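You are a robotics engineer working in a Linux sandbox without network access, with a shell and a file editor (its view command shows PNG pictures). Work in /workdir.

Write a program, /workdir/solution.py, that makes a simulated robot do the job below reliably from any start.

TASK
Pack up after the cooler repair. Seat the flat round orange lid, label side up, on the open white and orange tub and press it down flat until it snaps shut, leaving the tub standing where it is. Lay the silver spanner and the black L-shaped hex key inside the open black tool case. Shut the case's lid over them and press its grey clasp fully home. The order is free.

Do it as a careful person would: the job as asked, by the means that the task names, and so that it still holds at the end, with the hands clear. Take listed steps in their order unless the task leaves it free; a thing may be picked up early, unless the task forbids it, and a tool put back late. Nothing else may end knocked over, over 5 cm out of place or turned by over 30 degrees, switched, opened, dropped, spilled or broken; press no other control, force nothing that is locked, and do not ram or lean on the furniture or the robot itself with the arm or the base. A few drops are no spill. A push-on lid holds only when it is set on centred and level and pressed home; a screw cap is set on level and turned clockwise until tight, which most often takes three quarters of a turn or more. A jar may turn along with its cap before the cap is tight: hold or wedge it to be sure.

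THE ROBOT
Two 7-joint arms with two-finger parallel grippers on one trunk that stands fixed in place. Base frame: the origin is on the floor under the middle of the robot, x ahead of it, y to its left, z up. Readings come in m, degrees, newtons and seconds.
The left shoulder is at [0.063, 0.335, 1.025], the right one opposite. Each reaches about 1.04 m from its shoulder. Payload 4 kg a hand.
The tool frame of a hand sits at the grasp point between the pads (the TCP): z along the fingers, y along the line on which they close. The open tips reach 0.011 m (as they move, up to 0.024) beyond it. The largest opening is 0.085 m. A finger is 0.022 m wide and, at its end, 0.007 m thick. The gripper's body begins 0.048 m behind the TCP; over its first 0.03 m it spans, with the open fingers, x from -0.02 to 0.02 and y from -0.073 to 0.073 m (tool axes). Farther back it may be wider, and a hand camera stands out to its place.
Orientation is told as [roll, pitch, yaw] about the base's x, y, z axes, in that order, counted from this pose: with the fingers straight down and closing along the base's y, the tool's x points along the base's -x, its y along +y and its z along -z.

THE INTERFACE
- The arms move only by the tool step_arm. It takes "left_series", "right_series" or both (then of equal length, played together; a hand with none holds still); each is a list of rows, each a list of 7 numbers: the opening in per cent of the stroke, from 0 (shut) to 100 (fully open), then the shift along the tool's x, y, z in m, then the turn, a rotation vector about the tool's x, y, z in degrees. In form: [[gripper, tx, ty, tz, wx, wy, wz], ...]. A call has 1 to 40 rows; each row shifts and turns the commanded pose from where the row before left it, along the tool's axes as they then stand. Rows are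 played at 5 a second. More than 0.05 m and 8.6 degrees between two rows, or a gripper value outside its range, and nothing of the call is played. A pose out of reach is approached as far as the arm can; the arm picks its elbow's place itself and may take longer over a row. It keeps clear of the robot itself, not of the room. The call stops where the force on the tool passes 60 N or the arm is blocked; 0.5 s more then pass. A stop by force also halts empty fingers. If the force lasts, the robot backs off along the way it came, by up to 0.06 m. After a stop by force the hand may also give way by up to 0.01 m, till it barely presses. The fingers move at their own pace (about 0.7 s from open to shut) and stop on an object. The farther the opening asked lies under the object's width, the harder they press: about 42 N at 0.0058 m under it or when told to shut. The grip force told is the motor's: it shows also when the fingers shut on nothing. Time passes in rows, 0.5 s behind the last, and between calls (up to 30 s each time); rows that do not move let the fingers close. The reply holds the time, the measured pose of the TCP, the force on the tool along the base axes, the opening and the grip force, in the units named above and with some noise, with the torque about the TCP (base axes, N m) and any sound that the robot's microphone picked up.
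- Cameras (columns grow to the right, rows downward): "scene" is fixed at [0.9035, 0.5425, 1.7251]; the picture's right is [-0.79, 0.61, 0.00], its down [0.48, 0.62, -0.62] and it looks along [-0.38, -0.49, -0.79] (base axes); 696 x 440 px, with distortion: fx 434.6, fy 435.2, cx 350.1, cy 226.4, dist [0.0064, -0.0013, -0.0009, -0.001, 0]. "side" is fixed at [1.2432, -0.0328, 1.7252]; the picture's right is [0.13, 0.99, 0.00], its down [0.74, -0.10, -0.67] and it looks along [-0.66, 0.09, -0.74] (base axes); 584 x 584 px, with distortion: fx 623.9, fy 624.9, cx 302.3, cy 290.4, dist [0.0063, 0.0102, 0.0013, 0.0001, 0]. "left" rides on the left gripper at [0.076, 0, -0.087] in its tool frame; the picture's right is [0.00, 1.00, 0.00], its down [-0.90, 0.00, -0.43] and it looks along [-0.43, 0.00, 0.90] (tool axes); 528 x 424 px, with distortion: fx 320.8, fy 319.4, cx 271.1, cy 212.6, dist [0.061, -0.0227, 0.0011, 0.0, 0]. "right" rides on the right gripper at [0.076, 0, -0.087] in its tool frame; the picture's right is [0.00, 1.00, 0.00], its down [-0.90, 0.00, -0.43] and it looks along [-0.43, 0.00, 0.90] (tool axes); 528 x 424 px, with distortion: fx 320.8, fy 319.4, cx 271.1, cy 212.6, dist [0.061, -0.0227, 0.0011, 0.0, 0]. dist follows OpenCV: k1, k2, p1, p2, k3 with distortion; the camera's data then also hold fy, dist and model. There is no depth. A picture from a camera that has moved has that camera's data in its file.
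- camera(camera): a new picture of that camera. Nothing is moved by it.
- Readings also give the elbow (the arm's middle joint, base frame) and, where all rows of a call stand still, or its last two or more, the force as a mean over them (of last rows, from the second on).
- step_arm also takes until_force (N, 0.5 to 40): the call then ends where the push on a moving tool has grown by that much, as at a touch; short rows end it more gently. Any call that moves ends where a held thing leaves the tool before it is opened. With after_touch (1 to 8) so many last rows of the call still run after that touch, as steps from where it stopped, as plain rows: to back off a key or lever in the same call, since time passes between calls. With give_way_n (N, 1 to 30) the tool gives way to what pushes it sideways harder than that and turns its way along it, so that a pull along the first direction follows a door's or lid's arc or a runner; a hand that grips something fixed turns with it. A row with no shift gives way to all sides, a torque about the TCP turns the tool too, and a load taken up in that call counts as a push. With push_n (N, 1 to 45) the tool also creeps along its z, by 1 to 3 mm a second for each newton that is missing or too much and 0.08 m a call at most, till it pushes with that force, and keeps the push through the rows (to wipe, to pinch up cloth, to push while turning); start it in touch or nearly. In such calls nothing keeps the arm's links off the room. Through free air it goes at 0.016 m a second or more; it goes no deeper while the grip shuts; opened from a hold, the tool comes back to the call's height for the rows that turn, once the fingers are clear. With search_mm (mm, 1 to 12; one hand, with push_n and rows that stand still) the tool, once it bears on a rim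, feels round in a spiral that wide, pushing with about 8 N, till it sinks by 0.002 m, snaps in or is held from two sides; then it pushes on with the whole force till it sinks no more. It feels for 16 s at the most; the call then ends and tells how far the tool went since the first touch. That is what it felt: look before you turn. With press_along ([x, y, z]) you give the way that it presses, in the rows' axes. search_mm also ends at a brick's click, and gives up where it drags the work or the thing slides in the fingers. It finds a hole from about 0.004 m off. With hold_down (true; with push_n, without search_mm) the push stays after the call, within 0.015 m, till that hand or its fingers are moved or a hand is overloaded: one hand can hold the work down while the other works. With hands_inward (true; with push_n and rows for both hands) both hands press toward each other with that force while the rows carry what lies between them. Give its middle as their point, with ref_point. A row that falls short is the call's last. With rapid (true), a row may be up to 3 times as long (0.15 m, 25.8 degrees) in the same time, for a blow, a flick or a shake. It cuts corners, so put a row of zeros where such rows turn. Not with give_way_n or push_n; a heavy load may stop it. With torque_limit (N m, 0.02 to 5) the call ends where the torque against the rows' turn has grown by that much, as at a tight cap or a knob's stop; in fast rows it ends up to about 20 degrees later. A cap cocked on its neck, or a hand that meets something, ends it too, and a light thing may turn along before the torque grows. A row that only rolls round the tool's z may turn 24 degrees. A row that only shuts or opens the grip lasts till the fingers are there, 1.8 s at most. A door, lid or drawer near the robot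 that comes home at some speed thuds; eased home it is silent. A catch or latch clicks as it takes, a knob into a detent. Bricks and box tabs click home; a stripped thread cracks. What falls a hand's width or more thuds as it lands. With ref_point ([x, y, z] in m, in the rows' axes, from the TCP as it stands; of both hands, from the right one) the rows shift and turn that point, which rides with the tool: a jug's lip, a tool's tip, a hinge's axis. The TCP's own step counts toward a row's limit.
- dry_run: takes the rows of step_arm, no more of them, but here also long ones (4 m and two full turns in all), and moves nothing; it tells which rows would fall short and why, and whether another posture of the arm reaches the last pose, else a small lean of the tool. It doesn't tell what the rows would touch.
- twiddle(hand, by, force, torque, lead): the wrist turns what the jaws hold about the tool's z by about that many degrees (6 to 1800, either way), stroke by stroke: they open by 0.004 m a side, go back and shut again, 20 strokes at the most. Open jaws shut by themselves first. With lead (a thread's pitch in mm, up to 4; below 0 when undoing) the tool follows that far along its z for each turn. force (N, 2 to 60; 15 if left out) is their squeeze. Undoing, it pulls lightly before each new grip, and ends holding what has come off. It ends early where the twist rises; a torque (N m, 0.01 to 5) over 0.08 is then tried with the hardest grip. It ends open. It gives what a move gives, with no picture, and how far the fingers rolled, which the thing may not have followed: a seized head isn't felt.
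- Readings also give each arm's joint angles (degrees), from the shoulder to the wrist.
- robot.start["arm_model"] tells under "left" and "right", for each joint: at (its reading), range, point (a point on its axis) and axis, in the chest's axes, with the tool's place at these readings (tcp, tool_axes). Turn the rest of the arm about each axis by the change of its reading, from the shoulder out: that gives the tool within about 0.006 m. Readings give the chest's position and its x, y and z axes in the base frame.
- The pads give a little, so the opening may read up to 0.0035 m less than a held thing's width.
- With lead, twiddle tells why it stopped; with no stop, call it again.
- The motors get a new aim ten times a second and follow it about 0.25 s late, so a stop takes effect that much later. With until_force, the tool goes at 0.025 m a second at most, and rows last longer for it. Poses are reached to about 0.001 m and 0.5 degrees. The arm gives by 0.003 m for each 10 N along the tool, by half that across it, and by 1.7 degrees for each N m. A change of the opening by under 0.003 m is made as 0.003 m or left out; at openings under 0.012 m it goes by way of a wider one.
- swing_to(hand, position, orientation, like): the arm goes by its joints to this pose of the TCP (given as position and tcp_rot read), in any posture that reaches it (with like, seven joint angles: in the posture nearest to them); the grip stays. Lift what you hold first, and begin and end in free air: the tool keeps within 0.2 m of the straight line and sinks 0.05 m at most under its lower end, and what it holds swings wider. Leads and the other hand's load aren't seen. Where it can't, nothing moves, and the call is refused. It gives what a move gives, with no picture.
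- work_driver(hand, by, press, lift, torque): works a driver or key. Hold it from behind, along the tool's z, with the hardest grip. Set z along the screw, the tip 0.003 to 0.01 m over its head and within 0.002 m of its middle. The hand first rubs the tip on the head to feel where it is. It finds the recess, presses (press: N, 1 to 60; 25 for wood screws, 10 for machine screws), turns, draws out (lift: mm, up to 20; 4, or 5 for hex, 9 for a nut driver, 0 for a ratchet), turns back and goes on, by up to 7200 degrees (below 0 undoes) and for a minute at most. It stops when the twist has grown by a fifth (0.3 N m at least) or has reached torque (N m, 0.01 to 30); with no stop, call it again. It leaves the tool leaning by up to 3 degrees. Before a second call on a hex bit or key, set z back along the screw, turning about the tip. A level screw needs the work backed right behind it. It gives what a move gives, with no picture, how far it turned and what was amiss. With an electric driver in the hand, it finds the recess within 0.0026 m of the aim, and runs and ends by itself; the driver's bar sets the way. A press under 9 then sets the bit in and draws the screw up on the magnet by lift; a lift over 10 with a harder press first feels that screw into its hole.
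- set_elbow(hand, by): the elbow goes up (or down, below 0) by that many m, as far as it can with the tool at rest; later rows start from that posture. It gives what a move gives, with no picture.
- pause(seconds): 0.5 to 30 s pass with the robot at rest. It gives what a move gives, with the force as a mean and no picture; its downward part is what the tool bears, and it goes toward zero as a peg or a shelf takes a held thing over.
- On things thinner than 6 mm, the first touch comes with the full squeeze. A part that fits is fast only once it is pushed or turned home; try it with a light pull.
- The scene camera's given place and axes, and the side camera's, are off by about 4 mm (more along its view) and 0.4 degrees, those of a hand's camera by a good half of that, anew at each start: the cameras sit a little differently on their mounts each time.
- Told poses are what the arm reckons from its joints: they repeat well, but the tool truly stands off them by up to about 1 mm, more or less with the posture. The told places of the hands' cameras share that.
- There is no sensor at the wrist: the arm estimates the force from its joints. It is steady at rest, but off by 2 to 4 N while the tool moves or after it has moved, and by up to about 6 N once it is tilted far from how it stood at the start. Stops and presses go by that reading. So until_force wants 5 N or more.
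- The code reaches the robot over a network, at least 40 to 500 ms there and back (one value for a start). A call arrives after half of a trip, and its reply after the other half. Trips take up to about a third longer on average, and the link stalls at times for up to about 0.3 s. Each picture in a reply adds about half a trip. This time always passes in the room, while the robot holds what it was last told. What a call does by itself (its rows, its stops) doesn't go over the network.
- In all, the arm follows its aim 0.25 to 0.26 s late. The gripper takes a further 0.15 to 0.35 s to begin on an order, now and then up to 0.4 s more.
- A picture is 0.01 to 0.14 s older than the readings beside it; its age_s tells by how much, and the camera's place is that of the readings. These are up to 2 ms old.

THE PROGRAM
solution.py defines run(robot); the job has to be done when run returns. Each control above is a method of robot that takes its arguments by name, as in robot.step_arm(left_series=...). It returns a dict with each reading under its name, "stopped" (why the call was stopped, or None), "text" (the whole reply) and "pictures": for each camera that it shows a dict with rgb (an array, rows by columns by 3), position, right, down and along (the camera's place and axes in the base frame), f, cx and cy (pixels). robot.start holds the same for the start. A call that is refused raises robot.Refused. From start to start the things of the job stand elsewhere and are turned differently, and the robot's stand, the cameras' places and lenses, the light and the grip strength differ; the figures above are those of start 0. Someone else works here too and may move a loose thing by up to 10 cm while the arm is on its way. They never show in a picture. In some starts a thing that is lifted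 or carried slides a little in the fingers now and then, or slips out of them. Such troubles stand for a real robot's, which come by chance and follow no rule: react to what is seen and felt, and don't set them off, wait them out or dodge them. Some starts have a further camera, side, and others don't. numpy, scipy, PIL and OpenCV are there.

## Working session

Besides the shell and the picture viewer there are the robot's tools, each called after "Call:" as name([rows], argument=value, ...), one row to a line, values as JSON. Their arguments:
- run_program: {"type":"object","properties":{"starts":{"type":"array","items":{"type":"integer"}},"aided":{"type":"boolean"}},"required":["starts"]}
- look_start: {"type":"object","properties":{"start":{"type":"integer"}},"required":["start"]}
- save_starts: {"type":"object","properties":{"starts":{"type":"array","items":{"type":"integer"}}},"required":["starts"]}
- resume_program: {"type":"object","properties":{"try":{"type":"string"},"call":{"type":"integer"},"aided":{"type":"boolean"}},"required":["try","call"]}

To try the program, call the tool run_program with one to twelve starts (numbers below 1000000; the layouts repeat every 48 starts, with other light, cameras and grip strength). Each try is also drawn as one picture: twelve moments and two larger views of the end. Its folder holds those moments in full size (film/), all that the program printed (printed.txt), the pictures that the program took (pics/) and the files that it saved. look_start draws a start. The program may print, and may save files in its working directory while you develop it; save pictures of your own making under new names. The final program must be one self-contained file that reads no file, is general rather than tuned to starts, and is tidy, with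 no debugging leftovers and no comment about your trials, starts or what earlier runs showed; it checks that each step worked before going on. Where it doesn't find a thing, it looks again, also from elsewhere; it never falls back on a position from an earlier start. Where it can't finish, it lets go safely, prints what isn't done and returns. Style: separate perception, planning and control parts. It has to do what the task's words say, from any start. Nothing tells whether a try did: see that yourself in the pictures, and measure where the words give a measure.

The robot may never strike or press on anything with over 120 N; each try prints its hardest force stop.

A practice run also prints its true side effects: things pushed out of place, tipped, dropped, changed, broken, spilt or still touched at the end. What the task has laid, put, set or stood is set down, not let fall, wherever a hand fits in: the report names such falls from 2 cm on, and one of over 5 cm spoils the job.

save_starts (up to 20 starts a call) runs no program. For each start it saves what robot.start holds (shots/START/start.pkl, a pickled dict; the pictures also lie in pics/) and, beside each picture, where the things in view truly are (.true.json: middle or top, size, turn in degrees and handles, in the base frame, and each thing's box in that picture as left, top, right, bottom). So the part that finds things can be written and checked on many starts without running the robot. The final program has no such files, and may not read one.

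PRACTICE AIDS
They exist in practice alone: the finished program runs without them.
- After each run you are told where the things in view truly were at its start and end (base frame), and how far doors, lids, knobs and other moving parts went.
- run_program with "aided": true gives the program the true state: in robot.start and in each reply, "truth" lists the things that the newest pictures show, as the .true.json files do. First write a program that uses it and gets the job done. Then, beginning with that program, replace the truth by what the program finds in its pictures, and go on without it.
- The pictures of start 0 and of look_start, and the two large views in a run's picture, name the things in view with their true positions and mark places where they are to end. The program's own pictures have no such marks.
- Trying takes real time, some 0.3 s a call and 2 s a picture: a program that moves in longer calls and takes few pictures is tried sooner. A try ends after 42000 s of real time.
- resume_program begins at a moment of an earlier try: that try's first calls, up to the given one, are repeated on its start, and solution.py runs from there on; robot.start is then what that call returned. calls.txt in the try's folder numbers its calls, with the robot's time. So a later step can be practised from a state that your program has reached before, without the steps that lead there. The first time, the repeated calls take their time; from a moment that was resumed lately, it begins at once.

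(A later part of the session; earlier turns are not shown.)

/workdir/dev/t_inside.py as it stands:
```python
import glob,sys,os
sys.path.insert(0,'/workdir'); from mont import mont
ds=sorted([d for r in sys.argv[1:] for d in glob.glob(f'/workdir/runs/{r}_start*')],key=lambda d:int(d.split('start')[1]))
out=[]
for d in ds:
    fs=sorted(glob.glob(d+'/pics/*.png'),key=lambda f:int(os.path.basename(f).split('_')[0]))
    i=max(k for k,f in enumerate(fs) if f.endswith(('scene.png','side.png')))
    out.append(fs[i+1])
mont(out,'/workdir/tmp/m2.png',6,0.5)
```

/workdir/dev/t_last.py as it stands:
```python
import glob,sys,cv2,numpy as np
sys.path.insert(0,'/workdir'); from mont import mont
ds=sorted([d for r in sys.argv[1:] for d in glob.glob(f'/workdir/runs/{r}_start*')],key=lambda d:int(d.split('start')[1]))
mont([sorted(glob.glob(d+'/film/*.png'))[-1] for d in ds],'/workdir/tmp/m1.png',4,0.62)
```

Call:
run_program(starts=[228,229,230,231,232,233,234,235,236,237,238,239])

```text
start 228: the program ran to its end; ended at 407 s after 249 calls; force stops 0; side effects: none; picture: runs/065_start228/film.png
truly, at the start (base frame, m): hand cleaner tub middle [0.509, 0.46, 0.925], turned 88.0 degrees; spanner middle [0.713, -0.34, 0.883], turned 176.0 degrees; tool case top [0.695, 0.084, 0.884], turned 94.0 degrees; hex key middle [0.52, -0.175, 0.882], turned 52.0 degrees; tool case lid middle [0.703, -0.022, 1.01], turned to 92.1 degrees (shut 0.0, open 105.0); tool case clasp middle [0.686, 0.201, 0.889], turned to 75.0 degrees (shut 0.0, open 75.0); lid middle [0.52, 0.32, 0.885], turned -90.0 degrees
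truly, at the end (base frame, m): hand cleaner tub middle [0.509, 0.46, 0.925], turned 88.0 degrees; spanner middle [0.689, 0.095, 0.887], turned -154.0 degrees; tool case top [0.703, 0.083, 0.884], turned 94.0 degrees; hex key middle [0.661, 0.124, 0.886], turned -174.0 degrees; tool case lid middle [0.703, 0.083, 0.91], turned to -0.0 degrees (shut 0.0, open 105.0); tool case clasp middle [0.695, 0.192, 0.905], turned to 0.0 degrees (shut 0.0, open 75.0); lid middle [0.509, 0.46, 0.968], turned -67.0 degrees
truly, parts that move: tool case lid turns from 0 (shut) to 105 (open) degrees: 92.1 at the start, -0 to 101.5 on the way, -0 at the end; tool case clasp turns from 0 (shut) to 75 (open) degrees: 75 at the start, -0 to 75 on the way, 0 at the end; cooler latch turns from 0 (shut) to 90 (open) degrees: -0 at the start, -0 to -0 on the way, -0 at the end; cooler lid turns from 0 (shut) to 100 (open) degrees: -0 at the start, -0 to -0 on the way, -0 at the end; plain end carrying handle turns from 0 (shut) to 168 (open) degrees: -0 at the start, -0 to -0 on the way, 0 at the end
setback: the hex key is not seen
done

start 229: the program ran to its end; ended at 343 s after 201 calls; force stops 0; side effects: none; picture: runs/065_start229/film.png
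truly, at the start (base frame, m): hand cleaner tub middle [0.529, 0.488, 0.925], turned -68.0 degrees; spanner middle [0.733, -0.425, 0.883], turned 150.0 degrees; tool case top [0.645, 0.079, 0.884], turned -1.0 degrees; hex key middle [0.617, -0.305, 0.882], turned -156.0 degrees; tool case lid middle [0.539, 0.081, 1.01], turned to 92.1 degrees (shut 0.0, open 105.0); tool case clasp middle [0.763, 0.076, 0.889], turned to 75.0 degrees (shut 0.0, open 75.0); lid middle [0.52, 0.32, 0.885], turned -90.0 degrees
truly, at the end (base frame, m): hand cleaner tub middle [0.529, 0.488, 0.925], turned -68.0 degrees; spanner middle [0.659, 0.057, 0.887], turned -119.0 degrees; tool case top [0.645, 0.078, 0.884], turned -1.0 degrees; hex key middle [0.643, 0.113, 0.886], turned -141.0 degrees; tool case lid middle [0.645, 0.078, 0.91], turned to -0.0 degrees (shut 0.0, open 105.0); tool case clasp middle [0.755, 0.076, 0.905], turned to 0.0 degrees (shut 0.0, open 75.0); lid middle [0.529, 0.488, 0.968], turned -66.0 degrees
truly, parts that move: tool case lid turns from 0 (shut) to 105 (open) degrees: 92.1 at the start, -0 to 105 on the way, -0 at the end; tool case clasp turns from 0 (shut) to 75 (open) degrees: 75 at the start, -0 to 75 on the way, 0 at the end; cooler latch turns from 0 (shut) to 90 (open) degrees: -0 at the start, -0 to -0 on the way, -0 at the end; cooler lid turns from 0 (shut) to 100 (open) degrees: -0 at the start, -0 to -0 on the way, -0 at the end; plain end carrying handle turns from 0 (shut) to 168 (open) degrees: -0 at the start, -0 to -0 on the way, -0 at the end
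done

start 230: the program ran to its end; ended at 451 s after 208 calls; force stops 0; side effects: none; picture: runs/065_start230/film.png
truly, at the start (base frame, m): hand cleaner tub middle [0.605, 0.463, 0.925], turned 161.0 degrees; spanner middle [0.722, -0.491, 0.883], turned -85.0 degrees; tool case top [0.725, 0.105, 0.884], turned 179.0 degrees; hex key middle [0.513, -0.151, 0.882], turned -35.0 degrees; tool case lid middle [0.831, 0.104, 1.01], turned to 92.1 degrees (shut 0.0, open 105.0); tool case clasp middle [0.607, 0.106, 0.889], turned to 75.0 degrees (shut 0.0, open 75.0)
truly, at the end (base frame, m): hand cleaner tub middle [0.605, 0.463, 0.925], turned 161.0 degrees; spanner middle [0.717, 0.069, 0.887], turned 51.0 degrees; tool case top [0.732, 0.102, 0.884], turned -180.0 degrees; hex key middle [0.688, 0.145, 0.886], turned 55.0 degrees; tool case lid middle [0.731, 0.102, 0.91], turned to -0.0 degrees (shut 0.0, open 105.0); tool case clasp middle [0.622, 0.101, 0.905], turned to 0.0 degrees (shut 0.0, open 75.0); lid middle [0.605, 0.463, 0.968], turned -79.0 degrees
truly, parts that move: tool case lid turns from 0 (shut) to 105 (open) degrees: 92.1 at the start, -0 to 105 on the way, -0 at the end; tool case clasp turns from 0 (shut) to 75 (open) degrees: 75 at the start, -0 to 75 on the way, 0 at the end; cooler latch turns from 0 (shut) to 90 (open) degrees: -0 at the start, -0 to -0 on the way, -0 at the end; cooler lid turns from 0 (shut) to 100 (open) degrees: -0 at the start, -0 to -0 on the way, -0 at the end; drain end carrying handle turns from 0 (shut) to 168 (open) degrees: -0 at the start, -0 to -0 on the way, -0 at the end; plain end carrying handle turns from 0 (shut) to 168 (open) degrees: -0 at the start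, -0 to -0 on the way, -0 at the end
done

start 231: the program ran to its end; ended at 440 s after 228 calls; force stops 0; side effects: none; picture: runs/065_start231/film.png
truly, at the start (base frame, m): hand cleaner tub middle [0.659, 0.553, 0.925], turned 131.0 degrees; spanner middle [0.662, -0.189, 0.883], turned 2.0 degrees; tool case top [0.706, 0.059, 0.884], turned -69.0 degrees; hex key middle [0.66, -0.413, 0.882], turned 21.0 degrees; tool case lid middle [0.667, 0.158, 1.01], turned to 92.1 degrees (shut 0.0, open 105.0); tool case clasp middle [0.749, -0.051, 0.889], turned to 75.0 degrees (shut 0.0, open 75.0); lid middle [0.57, 0.32, 0.885], turned -90.0 degrees
truly, at the end (base frame, m): hand cleaner tub middle [0.66, 0.554, 0.925], turned 131.0 degrees; spanner middle [0.723, 0.022, 0.887], turned 15.0 degrees; tool case top [0.707, 0.063, 0.884], turned -71.0 degrees; hex key middle [0.677, 0.087, 0.886], turned 19.0 degrees; tool case lid middle [0.707, 0.063, 0.91], turned to -0.0 degrees (shut 0.0, open 105.0); tool case clasp middle [0.744, -0.04, 0.905], turned to 0.0 degrees (shut 0.0, open 75.0)
truly, parts that move: tool case lid turns from 0 (shut) to 105 (open) degrees: 92.1 at the start, -0 to 105 on the way, -0 at the end; tool case clasp turns from 0 (shut) to 75 (open) degrees: 75 at the start, -0 to 75 on the way, 0 at the end; cooler latch turns from 0 (shut) to 90 (open) degrees: -0 at the start, -0 to -0 on the way, -0 at the end; plain end carrying handle turns from 0 (shut) to 168 (open) degrees: -0 at the start, -0 to -0 on the way, -0 at the end; cooler lid turns from 0 (shut) to 100 (open) degrees: -0 at the start, -0 to -0 on the way, -0 at the end
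done

start 232: the program ran to its end; ended at 395 s after 222 calls; force stops 0; side effects: none; picture: runs/065_start232/film.png
truly, at the start (base frame, m): hand cleaner tub middle [0.475, 0.485, 0.925], turned -109.0 degrees; spanner middle [0.702, -0.514, 0.883], turned 85.0 degrees; tool case top [0.527, 0.04, 0.884], turned 110.0 degrees; hex key middle [0.514, -0.249, 0.882], turned -156.0 degrees; tool case lid middle [0.563, -0.06, 1.01], turned to 92.1 degrees (shut 0.0, open 105.0); tool case clasp middle [0.487, 0.151, 0.889], turned to 75.0 degrees (shut 0.0, open 75.0); lid middle [0.47, 0.27, 0.885], turned -90.0 degrees; tool case middle [0.543, 0.049, 0.893], turned 110.0 degrees
truly, at the end (base frame, m): hand cleaner tub middle [0.475, 0.485, 0.925], turned -109.0 degrees; spanner middle [0.511, 0.011, 0.887], turned -124.0 degrees; tool case top [0.532, 0.038, 0.884], turned 110.0 degrees; hex key middle [0.508, 0.045, 0.886], turned -140.0 degrees; tool case lid middle [0.531, 0.038, 0.91], turned to -0.0 degrees (shut 0.0, open 105.0); tool case clasp middle [0.494, 0.141, 0.905], turned to 0.0 degrees (shut 0.0, open 75.0); lid middle [0.475, 0.485, 0.968], turned -64.0 degrees
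truly, parts that move: tool case lid turns from 0 (shut) to 105 (open) degrees: 92.1 at the start, -0 to 92.2 on the way, -0 at the end; tool case clasp turns from 0 (shut) to 75 (open) degrees: 75 at the start, -0 to 75 on the way, 0 at the end; cooler latch turns from 0 (shut) to 90 (open) degrees: -0 at the start, -0 to -0 on the way, -0 at the end; cooler lid turns from 0 (shut) to 100 (open) degrees: -0 at the start, -0 to -0 on the way, -0 at the end; plain end carrying handle turns from 0 (shut) to 168 (open) degrees: -0 at the start, -0 to -0 on the way, -0 at the end
done

start 233: the program ran to its end; ended at 392 s after 253 calls; force stops 0; side effects: none; picture: runs/065_start233/film.png
truly, at the start (base frame, m): hand cleaner tub middle [0.657, 0.348, 0.925], turned 1.0 degrees; spanner middle [0.735, -0.304, 0.883], turned -60.0 degrees; tool case top [0.61, -0.104, 0.884], turned -93.0 degrees; hex key middle [0.527, -0.552, 0.882], turned 69.0 degrees; tool case lid middle [0.615, 0.002, 1.01], turned to 92.1 degrees (shut 0.0, open 105.0); tool case clasp middle [0.604, -0.222, 0.889], turned to 75.0 degrees (shut 0.0, open 75.0); lid middle [0.52, 0.22, 0.885], turned -90.0 degrees; tool case middle [0.592, -0.106, 0.893], turned -93.0 degrees
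truly, at the end (base frame, m): hand cleaner tub middle [0.657, 0.348, 0.925], turned 1.0 degrees; spanner middle [0.631, -0.122, 0.887], turned -29.0 degrees; tool case top [0.616, -0.105, 0.884], turned -93.0 degrees; hex key middle [0.651, -0.075, 0.886], turned -36.0 degrees; tool case lid middle [0.616, -0.105, 0.91], turned to -0.0 degrees (shut 0.0, open 105.0); tool case clasp middle [0.611, -0.215, 0.905], turned to 0.0 degrees (shut 0.0, open 75.0); lid middle [0.657, 0.348, 0.968], turned -91.0 degrees
truly, parts that move: tool case lid turns from 0 (shut) to 105 (open) degrees: 92.1 at the start, -0 to 105 on the way, -0 at the end; tool case clasp turns from 0 (shut) to 75 (open) degrees: 75 at the start, -0 to 75 on the way, 0 at the end; cooler latch turns from 0 (shut) to 90 (open) degrees: -0 at the start, -0 to -0 on the way, -0 at the end; plain end carrying handle turns from 0 (shut) to 168 (open) degrees: -0 at the start, -0 to -0 on the way, -0 at the end; cooler lid turns from 0 (shut) to 100 (open) degrees: -0 at the start, -0 to -0 on the way, -0 at the end
setback: the hex key is not seen
done

start 234: the program ran to its end; ended at 516 s after 313 calls; force stops 0; side effects: none; picture: runs/065_start234/film.png
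truly, at the start (base frame, m): hand cleaner tub middle [0.827, 0.19, 0.925], turned 101.0 degrees; spanner middle [0.576, -0.351, 0.883], turned -4.0 degrees; tool case top [0.675, -0.053, 0.884], turned 102.0 degrees; hex key middle [0.637, -0.617, 0.882], turned -128.0 degrees; tool case lid middle [0.697, -0.157, 1.01], turned to 92.1 degrees (shut 0.0, open 105.0); tool case clasp middle [0.65, 0.062, 0.889], turned to 75.0 degrees (shut 0.0, open 75.0)
truly, at the end (base frame, m): hand cleaner tub middle [0.827, 0.19, 0.925], turned 101.0 degrees; spanner middle [0.68, -0.04, 0.887], turned 31.0 degrees; tool case top [0.683, -0.058, 0.884], turned 102.0 degrees; hex key middle [0.733, -0.073, 0.886], turned -152.0 degrees; tool case lid middle [0.683, -0.057, 0.91], turned to -0.0 degrees (shut 0.0, open 105.0); tool case clasp middle [0.661, 0.05, 0.905], turned to 0.0 degrees (shut 0.0, open 75.0)
truly, parts that move: tool case lid turns from 0 (shut) to 105 (open) degrees: 92.1 at the start, -0 to 105 on the way, -0 at the end; tool case clasp turns from 0 (shut) to 75 (open) degrees: 75 at the start, -0 to 75 on the way, 0 at the end; cooler latch turns from 0 (shut) to 90 (open) degrees: -0 at the start, -0 to -0 on the way, -0 at the end; plain end carrying handle turns from 0 (shut) to 168 (open) degrees: -0 at the start, -0 to -0 on the way, -0 at the end; cooler lid turns from 0 (shut) to 100 (open) degrees: -0 at the start, -0 to -0 on the way, -0 at the end
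setback: the right arm was stopped: stopped in row 10 (right hand): the held thing left the tool; the commanded pose is now the measured one
setback: the right arm was stopped: stopped in row 7 (right hand): the held thing left the tool; the commanded pose is now the measured one
setback: the right arm was stopped: stopped in row 7 (right hand): the held thing left the tool; the commanded pose is now the measured one
setback: the right arm was stopped: stopped in row 5 (right hand): the held thing left the tool; the commanded pose is now the measured one
setback: the right arm was stopped: stopped in row 8 (right hand): the held thing left the tool; the commanded pose is now the measured one
done

start 235: the program ran to its end; ended at 363 s after 222 calls; force stops 0; side effects: none; picture: runs/065_start235/film.png
truly, at the start (base frame, m): hand cleaner tub middle [0.681, 0.259, 0.925], turned 37.0 degrees; spanner middle [0.708, -0.289, 0.883], turned -51.0 degrees; tool case top [0.536, 0.001, 0.884], turned -78.0 degrees; hex key middle [0.565, -0.411, 0.882], turned -139.0 degrees; tool case lid middle [0.513, 0.105, 1.01], turned to 92.1 degrees (shut 0.0, open 105.0); tool case clasp middle [0.561, -0.114, 0.889], turned to 75.0 degrees (shut 0.0, open 75.0); tool case middle [0.519, -0.006, 0.893], turned -78.0 degrees
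truly, at the end (base frame, m): hand cleaner tub middle [0.681, 0.259, 0.925], turned 37.0 degrees; spanner middle [0.544, -0.028, 0.887], turned 8.0 degrees; tool case top [0.539, -0.001, 0.884], turned -78.0 degrees; tool case lid middle [0.539, -0.001, 0.91], turned to -0.0 degrees (shut 0.0, open 105.0); tool case clasp middle [0.562, -0.108, 0.905], turned to 0.0 degrees (shut 0.0, open 75.0)
truly, parts that move: tool case lid turns from 0 (shut) to 105 (open) degrees: 92.1 at the start, -0 to 105 on the way, -0 at the end; tool case clasp turns from 0 (shut) to 75 (open) degrees: 75 at the start, -0 to 75 on the way, 0 at the end; cooler latch turns from 0 (shut) to 90 (open) degrees: -0 at the start, -0 to -0 on the way, -0 at the end; cooler lid turns from 0 (shut) to 100 (open) degrees: -0 at the start, -0 to -0 on the way, -0 at the end; plain end carrying handle turns from 0 (shut) to 168 (open) degrees: -0 at the start, -0 to -0 on the way, -0 at the end
done

start 236: the program ran to its end; ended at 449 s after 259 calls; force stops 0; side effects: none; picture: runs/065_start236/film.png
truly, at the start (base frame, m): hand cleaner tub middle [0.627, 0.482, 0.925], turned -80.0 degrees; spanner middle [0.464, -0.276, 0.883], turned -65.0 degrees; tool case top [0.671, 0.018, 0.884], turned -30.0 degrees; hex key middle [0.477, -0.439, 0.882], turned 169.0 degrees; tool case lid middle [0.579, 0.071, 1.01], turned to 92.1 degrees (shut 0.0, open 105.0); tool case clasp middle [0.773, -0.041, 0.889], turned to 75.0 degrees (shut 0.0, open 75.0); lid middle [0.52, 0.27, 0.885], turned -90.0 degrees
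truly, at the end (base frame, m): hand cleaner tub middle [0.627, 0.482, 0.925], turned -80.0 degrees; spanner middle [0.679, 0.001, 0.887], turned -94.0 degrees; tool case top [0.673, 0.023, 0.884], turned -30.0 degrees; hex key middle [0.734, 0.03, 0.886], turned -102.0 degrees; tool case lid middle [0.673, 0.022, 0.91], turned to -0.0 degrees (shut 0.0, open 105.0); tool case clasp middle [0.768, -0.032, 0.905], turned to 0.0 degrees (shut 0.0, open 75.0); lid middle [0.627, 0.482, 0.968], turned -80.0 degrees
truly, parts that move: tool case lid turns from 0 (shut) to 105 (open) degrees: 92.1 at the start, -0 to 105 on the way, -0 at the end; tool case clasp turns from 0 (shut) to 75 (open) degrees: 75 at the start, -0 to 75 on the way, 0 at the end; cooler latch turns from 0 (shut) to 90 (open) degrees: -0 at the start, -0 to -0 on the way, -0 at the end; plain end carrying handle turns from 0 (shut) to 168 (open) degrees: -0 at the start, -0 to -0 on the way, -0 at the end; cooler lid turns from 0 (shut) to 100 (open) degrees: -0 at the start, -0 to -0 on the way, -0 at the end
setback: the hex key is not where it was
setback: the hex key is not where it was
done

start 237: the program ran to its end; ended at 1095 s after 683 calls; force stops 0; side effects: case key was dropped, not set down; hex key was let fall 4 cm into its place; picture: runs/065_start237/film.png
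truly, at the start (base frame, m): hand cleaner tub middle [0.63, 0.265, 0.925], turned -63.0 degrees; spanner middle [0.597, -0.384, 0.883], turned -108.0 degrees; tool case top [0.499, -0.054, 0.884], turned 93.0 degrees; hex key middle [0.605, -0.513, 0.882], turned 36.0 degrees; tool case lid middle [0.505, -0.16, 1.01], turned to 92.1 degrees (shut 0.0, open 105.0); tool case clasp middle [0.493, 0.063, 0.889], turned to 75.0 degrees (shut 0.0, open 75.0); lid middle [0.47, 0.27, 0.885], turned -90.0 degrees; tool case middle [0.517, -0.05, 0.893], turned 93.0 degrees
truly, at the end (base frame, m): hand cleaner tub middle [0.632, 0.266, 0.925], turned -63.0 degrees; spanner middle [0.513, -0.055, 0.887], turned -138.0 degrees; tool case top [0.497, -0.057, 0.884], turned 92.0 degrees; hex key middle [0.656, -0.163, 0.885], turned 144.0 degrees; tool case lid middle [0.502, -0.186, 1.006], turned to 105.0 degrees (shut 0.0, open 105.0); tool case clasp middle [0.493, 0.06, 0.889], turned to 75.0 degrees (shut 0.0, open 75.0); lid middle [0.632, 0.266, 0.968], turned -91.0 degrees
truly, parts that move: tool case lid turns from 0 (shut) to 105 (open) degrees: 92.1 at the start, 92.1 to 105 on the way, 105 at the end; tool case clasp turns from 0 (shut) to 75 (open) degrees: 75 at the start, 75 to 75 on the way, 75 at the end; cooler latch turns from 0 (shut) to 90 (open) degrees: -0 at the start, -0 to -0 on the way, -0 at the end; cooler lid turns from 0 (shut) to 100 (open) degrees: -0 at the start, -0 to -0 on the way, -0 at the end; plain end carrying handle turns from 0 (shut) to 168 (open) degrees: -0 at the start, -0 to -0 on the way, -0 at the end
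setback: the right arm was stopped: stopped in row 11 (right hand): the held thing left the tool; the commanded pose is now the measured one
setback: the right arm was stopped: stopped in row 14 (right hand): the held thing left the tool; the commanded pose is now the measured one
setback: the right arm was stopped: stopped in row 16 (right hand): the held thing left the tool; the commanded pose is now the measured one
setback: the hex key is not seen
setback: the hex key is not seen
setback: the hex key is not seen
setback: the hex key is not seen
setback: the hex key is not seen
setback: the hex key is not seen
setback: the hex key is not seen
setback: the hex key is not seen
setback: no way to reach the hex key
setback: the hex key is not seen
setback: no way to reach the hex key
not done: the hex key is not in the case; the case is not shut and clasped

start 238: the program ran to its end; ended at 395 s after 209 calls; force stops 0; side effects: none; picture: runs/065_start238/film.png
truly, at the start (base frame, m): hand cleaner tub middle [0.499, 0.488, 0.925], turned 142.0 degrees; spanner middle [0.591, -0.459, 0.883], turned -145.0 degrees; tool case top [0.611, 0.106, 0.884], turned 104.0 degrees; hex key middle [0.519, -0.101, 0.882], turned -157.0 degrees; tool case lid middle [0.637, 0.003, 1.01], turned to 92.1 degrees (shut 0.0, open 105.0); tool case clasp middle [0.583, 0.22, 0.889], turned to 75.0 degrees (shut 0.0, open 75.0); lid middle [0.37, 0.32, 0.885], turned -90.0 degrees; tool case middle [0.628, 0.113, 0.893], turned 104.0 degrees
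truly, at the end (base frame, m): hand cleaner tub middle [0.5, 0.488, 0.925], turned 142.0 degrees; spanner middle [0.597, 0.115, 0.887], turned -144.0 degrees; tool case top [0.616, 0.106, 0.884], turned 104.0 degrees; hex key middle [0.558, 0.137, 0.886], turned -158.0 degrees; tool case lid middle [0.616, 0.107, 0.91], turned to -0.0 degrees (shut 0.0, open 105.0); tool case clasp middle [0.589, 0.213, 0.905], turned to 0.0 degrees (shut 0.0, open 75.0); lid middle [0.5, 0.488, 0.968], turned -70.0 degrees
truly, parts that move: tool case lid turns from 0 (shut) to 105 (open) degrees: 92.1 at the start, -0 to 105 on the way, -0 at the end; tool case clasp turns from 0 (shut) to 75 (open) degrees: 75 at the start, -0 to 75 on the way, 0 at the end; cooler latch turns from 0 (shut) to 90 (open) degrees: -0 at the start, -0 to -0 on the way, -0 at the end; cooler lid turns from 0 (shut) to 100 (open) degrees: -0 at the start, -0 to -0 on the way, -0 at the end; plain end carrying handle turns from 0 (shut) to 168 (open) degrees: -0 at the start, -0 to -0 on the way, -0 at the end
done

start 239: the program ran to its end; ended at 341 s after 210 calls; force stops 0; side effects: none; picture: runs/065_start239/film.png
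truly, at the start (base frame, m): hand cleaner tub middle [0.709, 0.371, 0.925], turned -87.0 degrees; spanner middle [0.706, -0.313, 0.883], turned -78.0 degrees; tool case top [0.692, 0.093, 0.884], turned -139.0 degrees; hex key middle [0.522, -0.281, 0.882], turned 109.0 degrees; tool case lid middle [0.772, 0.163, 1.01], turned to 92.1 degrees (shut 0.0, open 105.0); tool case clasp middle [0.603, 0.016, 0.889], turned to 75.0 degrees (shut 0.0, open 75.0)
truly, at the end (base frame, m): hand cleaner tub middle [0.709, 0.371, 0.925], turned -87.0 degrees; spanner middle [0.676, 0.152, 0.887], turned -8.0 degrees; tool case top [0.697, 0.093, 0.884], turned -139.0 degrees; hex key middle [0.746, 0.035, 0.886], turned -160.0 degrees; tool case lid middle [0.697, 0.093, 0.91], turned to -0.0 degrees (shut 0.0, open 105.0); tool case clasp middle [0.615, 0.021, 0.905], turned to 0.0 degrees (shut 0.0, open 75.0)
truly, parts that move: tool case lid turns from 0 (shut) to 105 (open) degrees: 92.1 at the start, -0 to 105 on the way, -0 at the end; tool case clasp turns from 0 (shut) to 75 (open) degrees: 75 at the start, -0 to 75 on the way, 0 at the end; cooler latch turns from 0 (shut) to 90 (open) degrees: -0 at the start, -0 to -0 on the way, -0 at the end; cooler lid turns from 0 (shut) to 100 (open) degrees: -0 at the start, -0 to -0 on the way, -0 at the end; plain end carrying handle turns from 0 (shut) to 168 (open) degrees: -0 at the start, -0 to -0 on the way, -0 at the end
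done
```

```bash
cd /workdir; ls runs/065_start237/pics | grep png | grep -E "left|right" | sort -n | tr '\n' ' ' | sed 's/.png//g' | cut -c1-2200
```

```text
000_left 000_right 006_left 007_right 011_left 022_right 046_right 050_left 051_right 058_right 076_left 077_right 084_right 101_left 102_right 109_right 126_left 127_right 133_left 137_left 139_right 143_left 147_left 151_left 156_left 163_right 167_right 178_right 182_left 183_right 187_left 192_left 196_left 200_left 208_right 214_right 225_left 229_left 230_right 235_left 240_left 245_left 249_left 256_right 260_right 272_right 276_left 277_right 281_left 285_left 289_left 294_left 301_right 306_right 318_left 322_left 323_right 327_left 331_left 335_left 340_left 348_right 353_right 364_left 368_left 369_right 373_left 381_left 401_left 403_left 407_left 415_left 428_left 455_left 456_right 462_left 466_left 467_right 471_left 475_left 480_left 485_left 494_right 498_right 510_right 515_left 516_right 520_left 524_left 528_left 532_left 539_right 543_right 557_left 580_left 581_right 587_right 603_left 604_right 610_right 614_left 615_right 621_right 640_left 641_right 648_right 652_left 653_right 657_left 661_left 665_left 669_left 676_right 680_right 691_right 695_left 696_right 702_right 
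```

View /workdir/runs/065_start237/film.png

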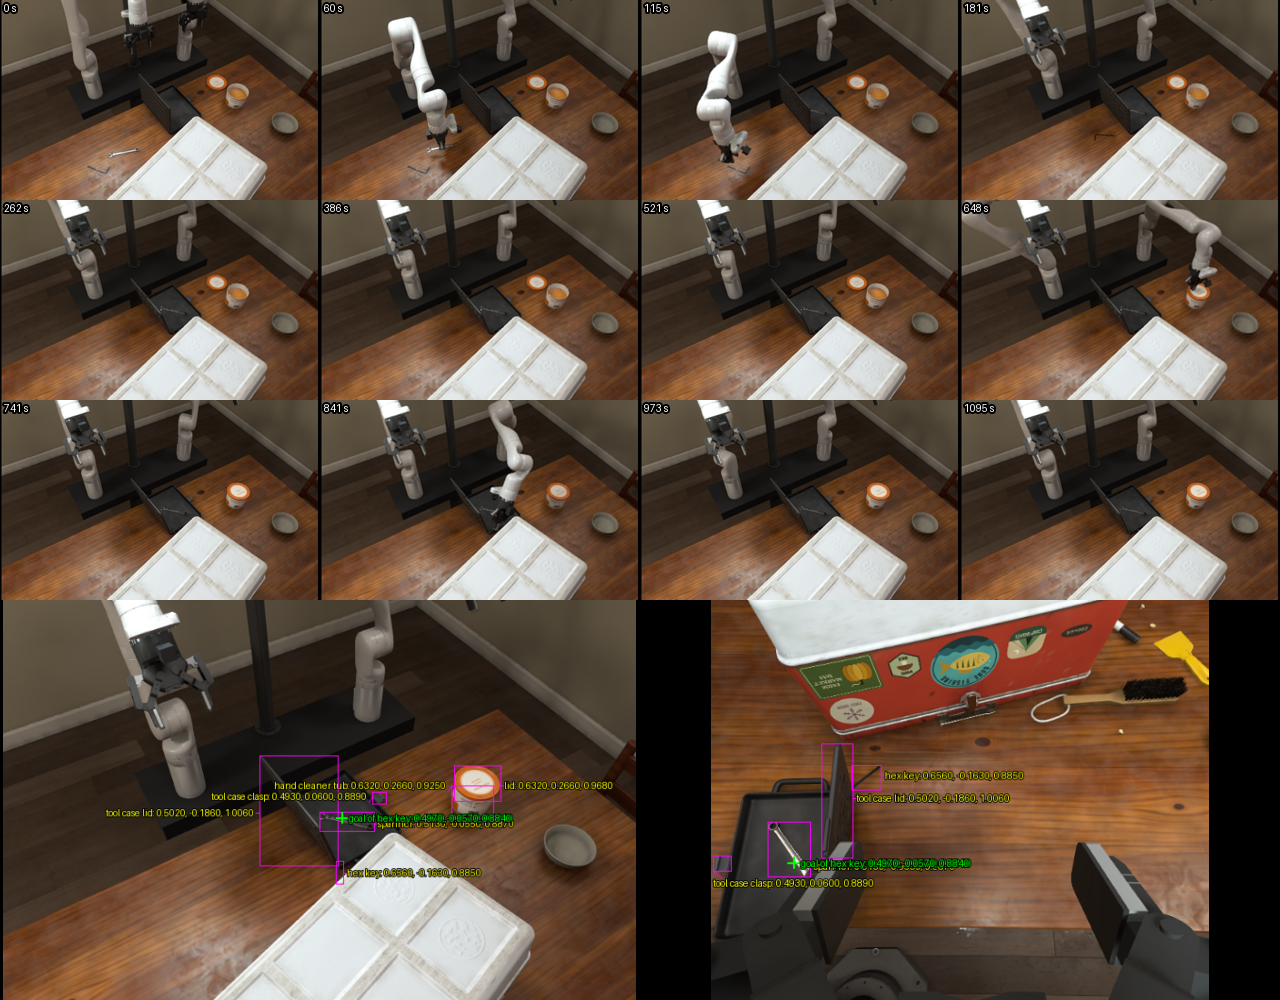

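```bash
cd /workdir && diff <(cat src/p*.py) <(cat tmp/src_061/p*.py) | head -5; wc -l src/*.py solution.py; python3 dev/t_inside.py 065; python3 dev/t_last.py 065; ls runs/065_start237 | head -20
```

```text
   132 src/p0_head.py
   264 src/p1_things.py
   661 src/p2_perception.py
   906 src/p3_planning.py
   835 src/p4_control.py
    51 src/p5_job.py
  2849 solution.py
  5698 total
calls.txt
film
film.png
pics
printed.txt
solution.py
```

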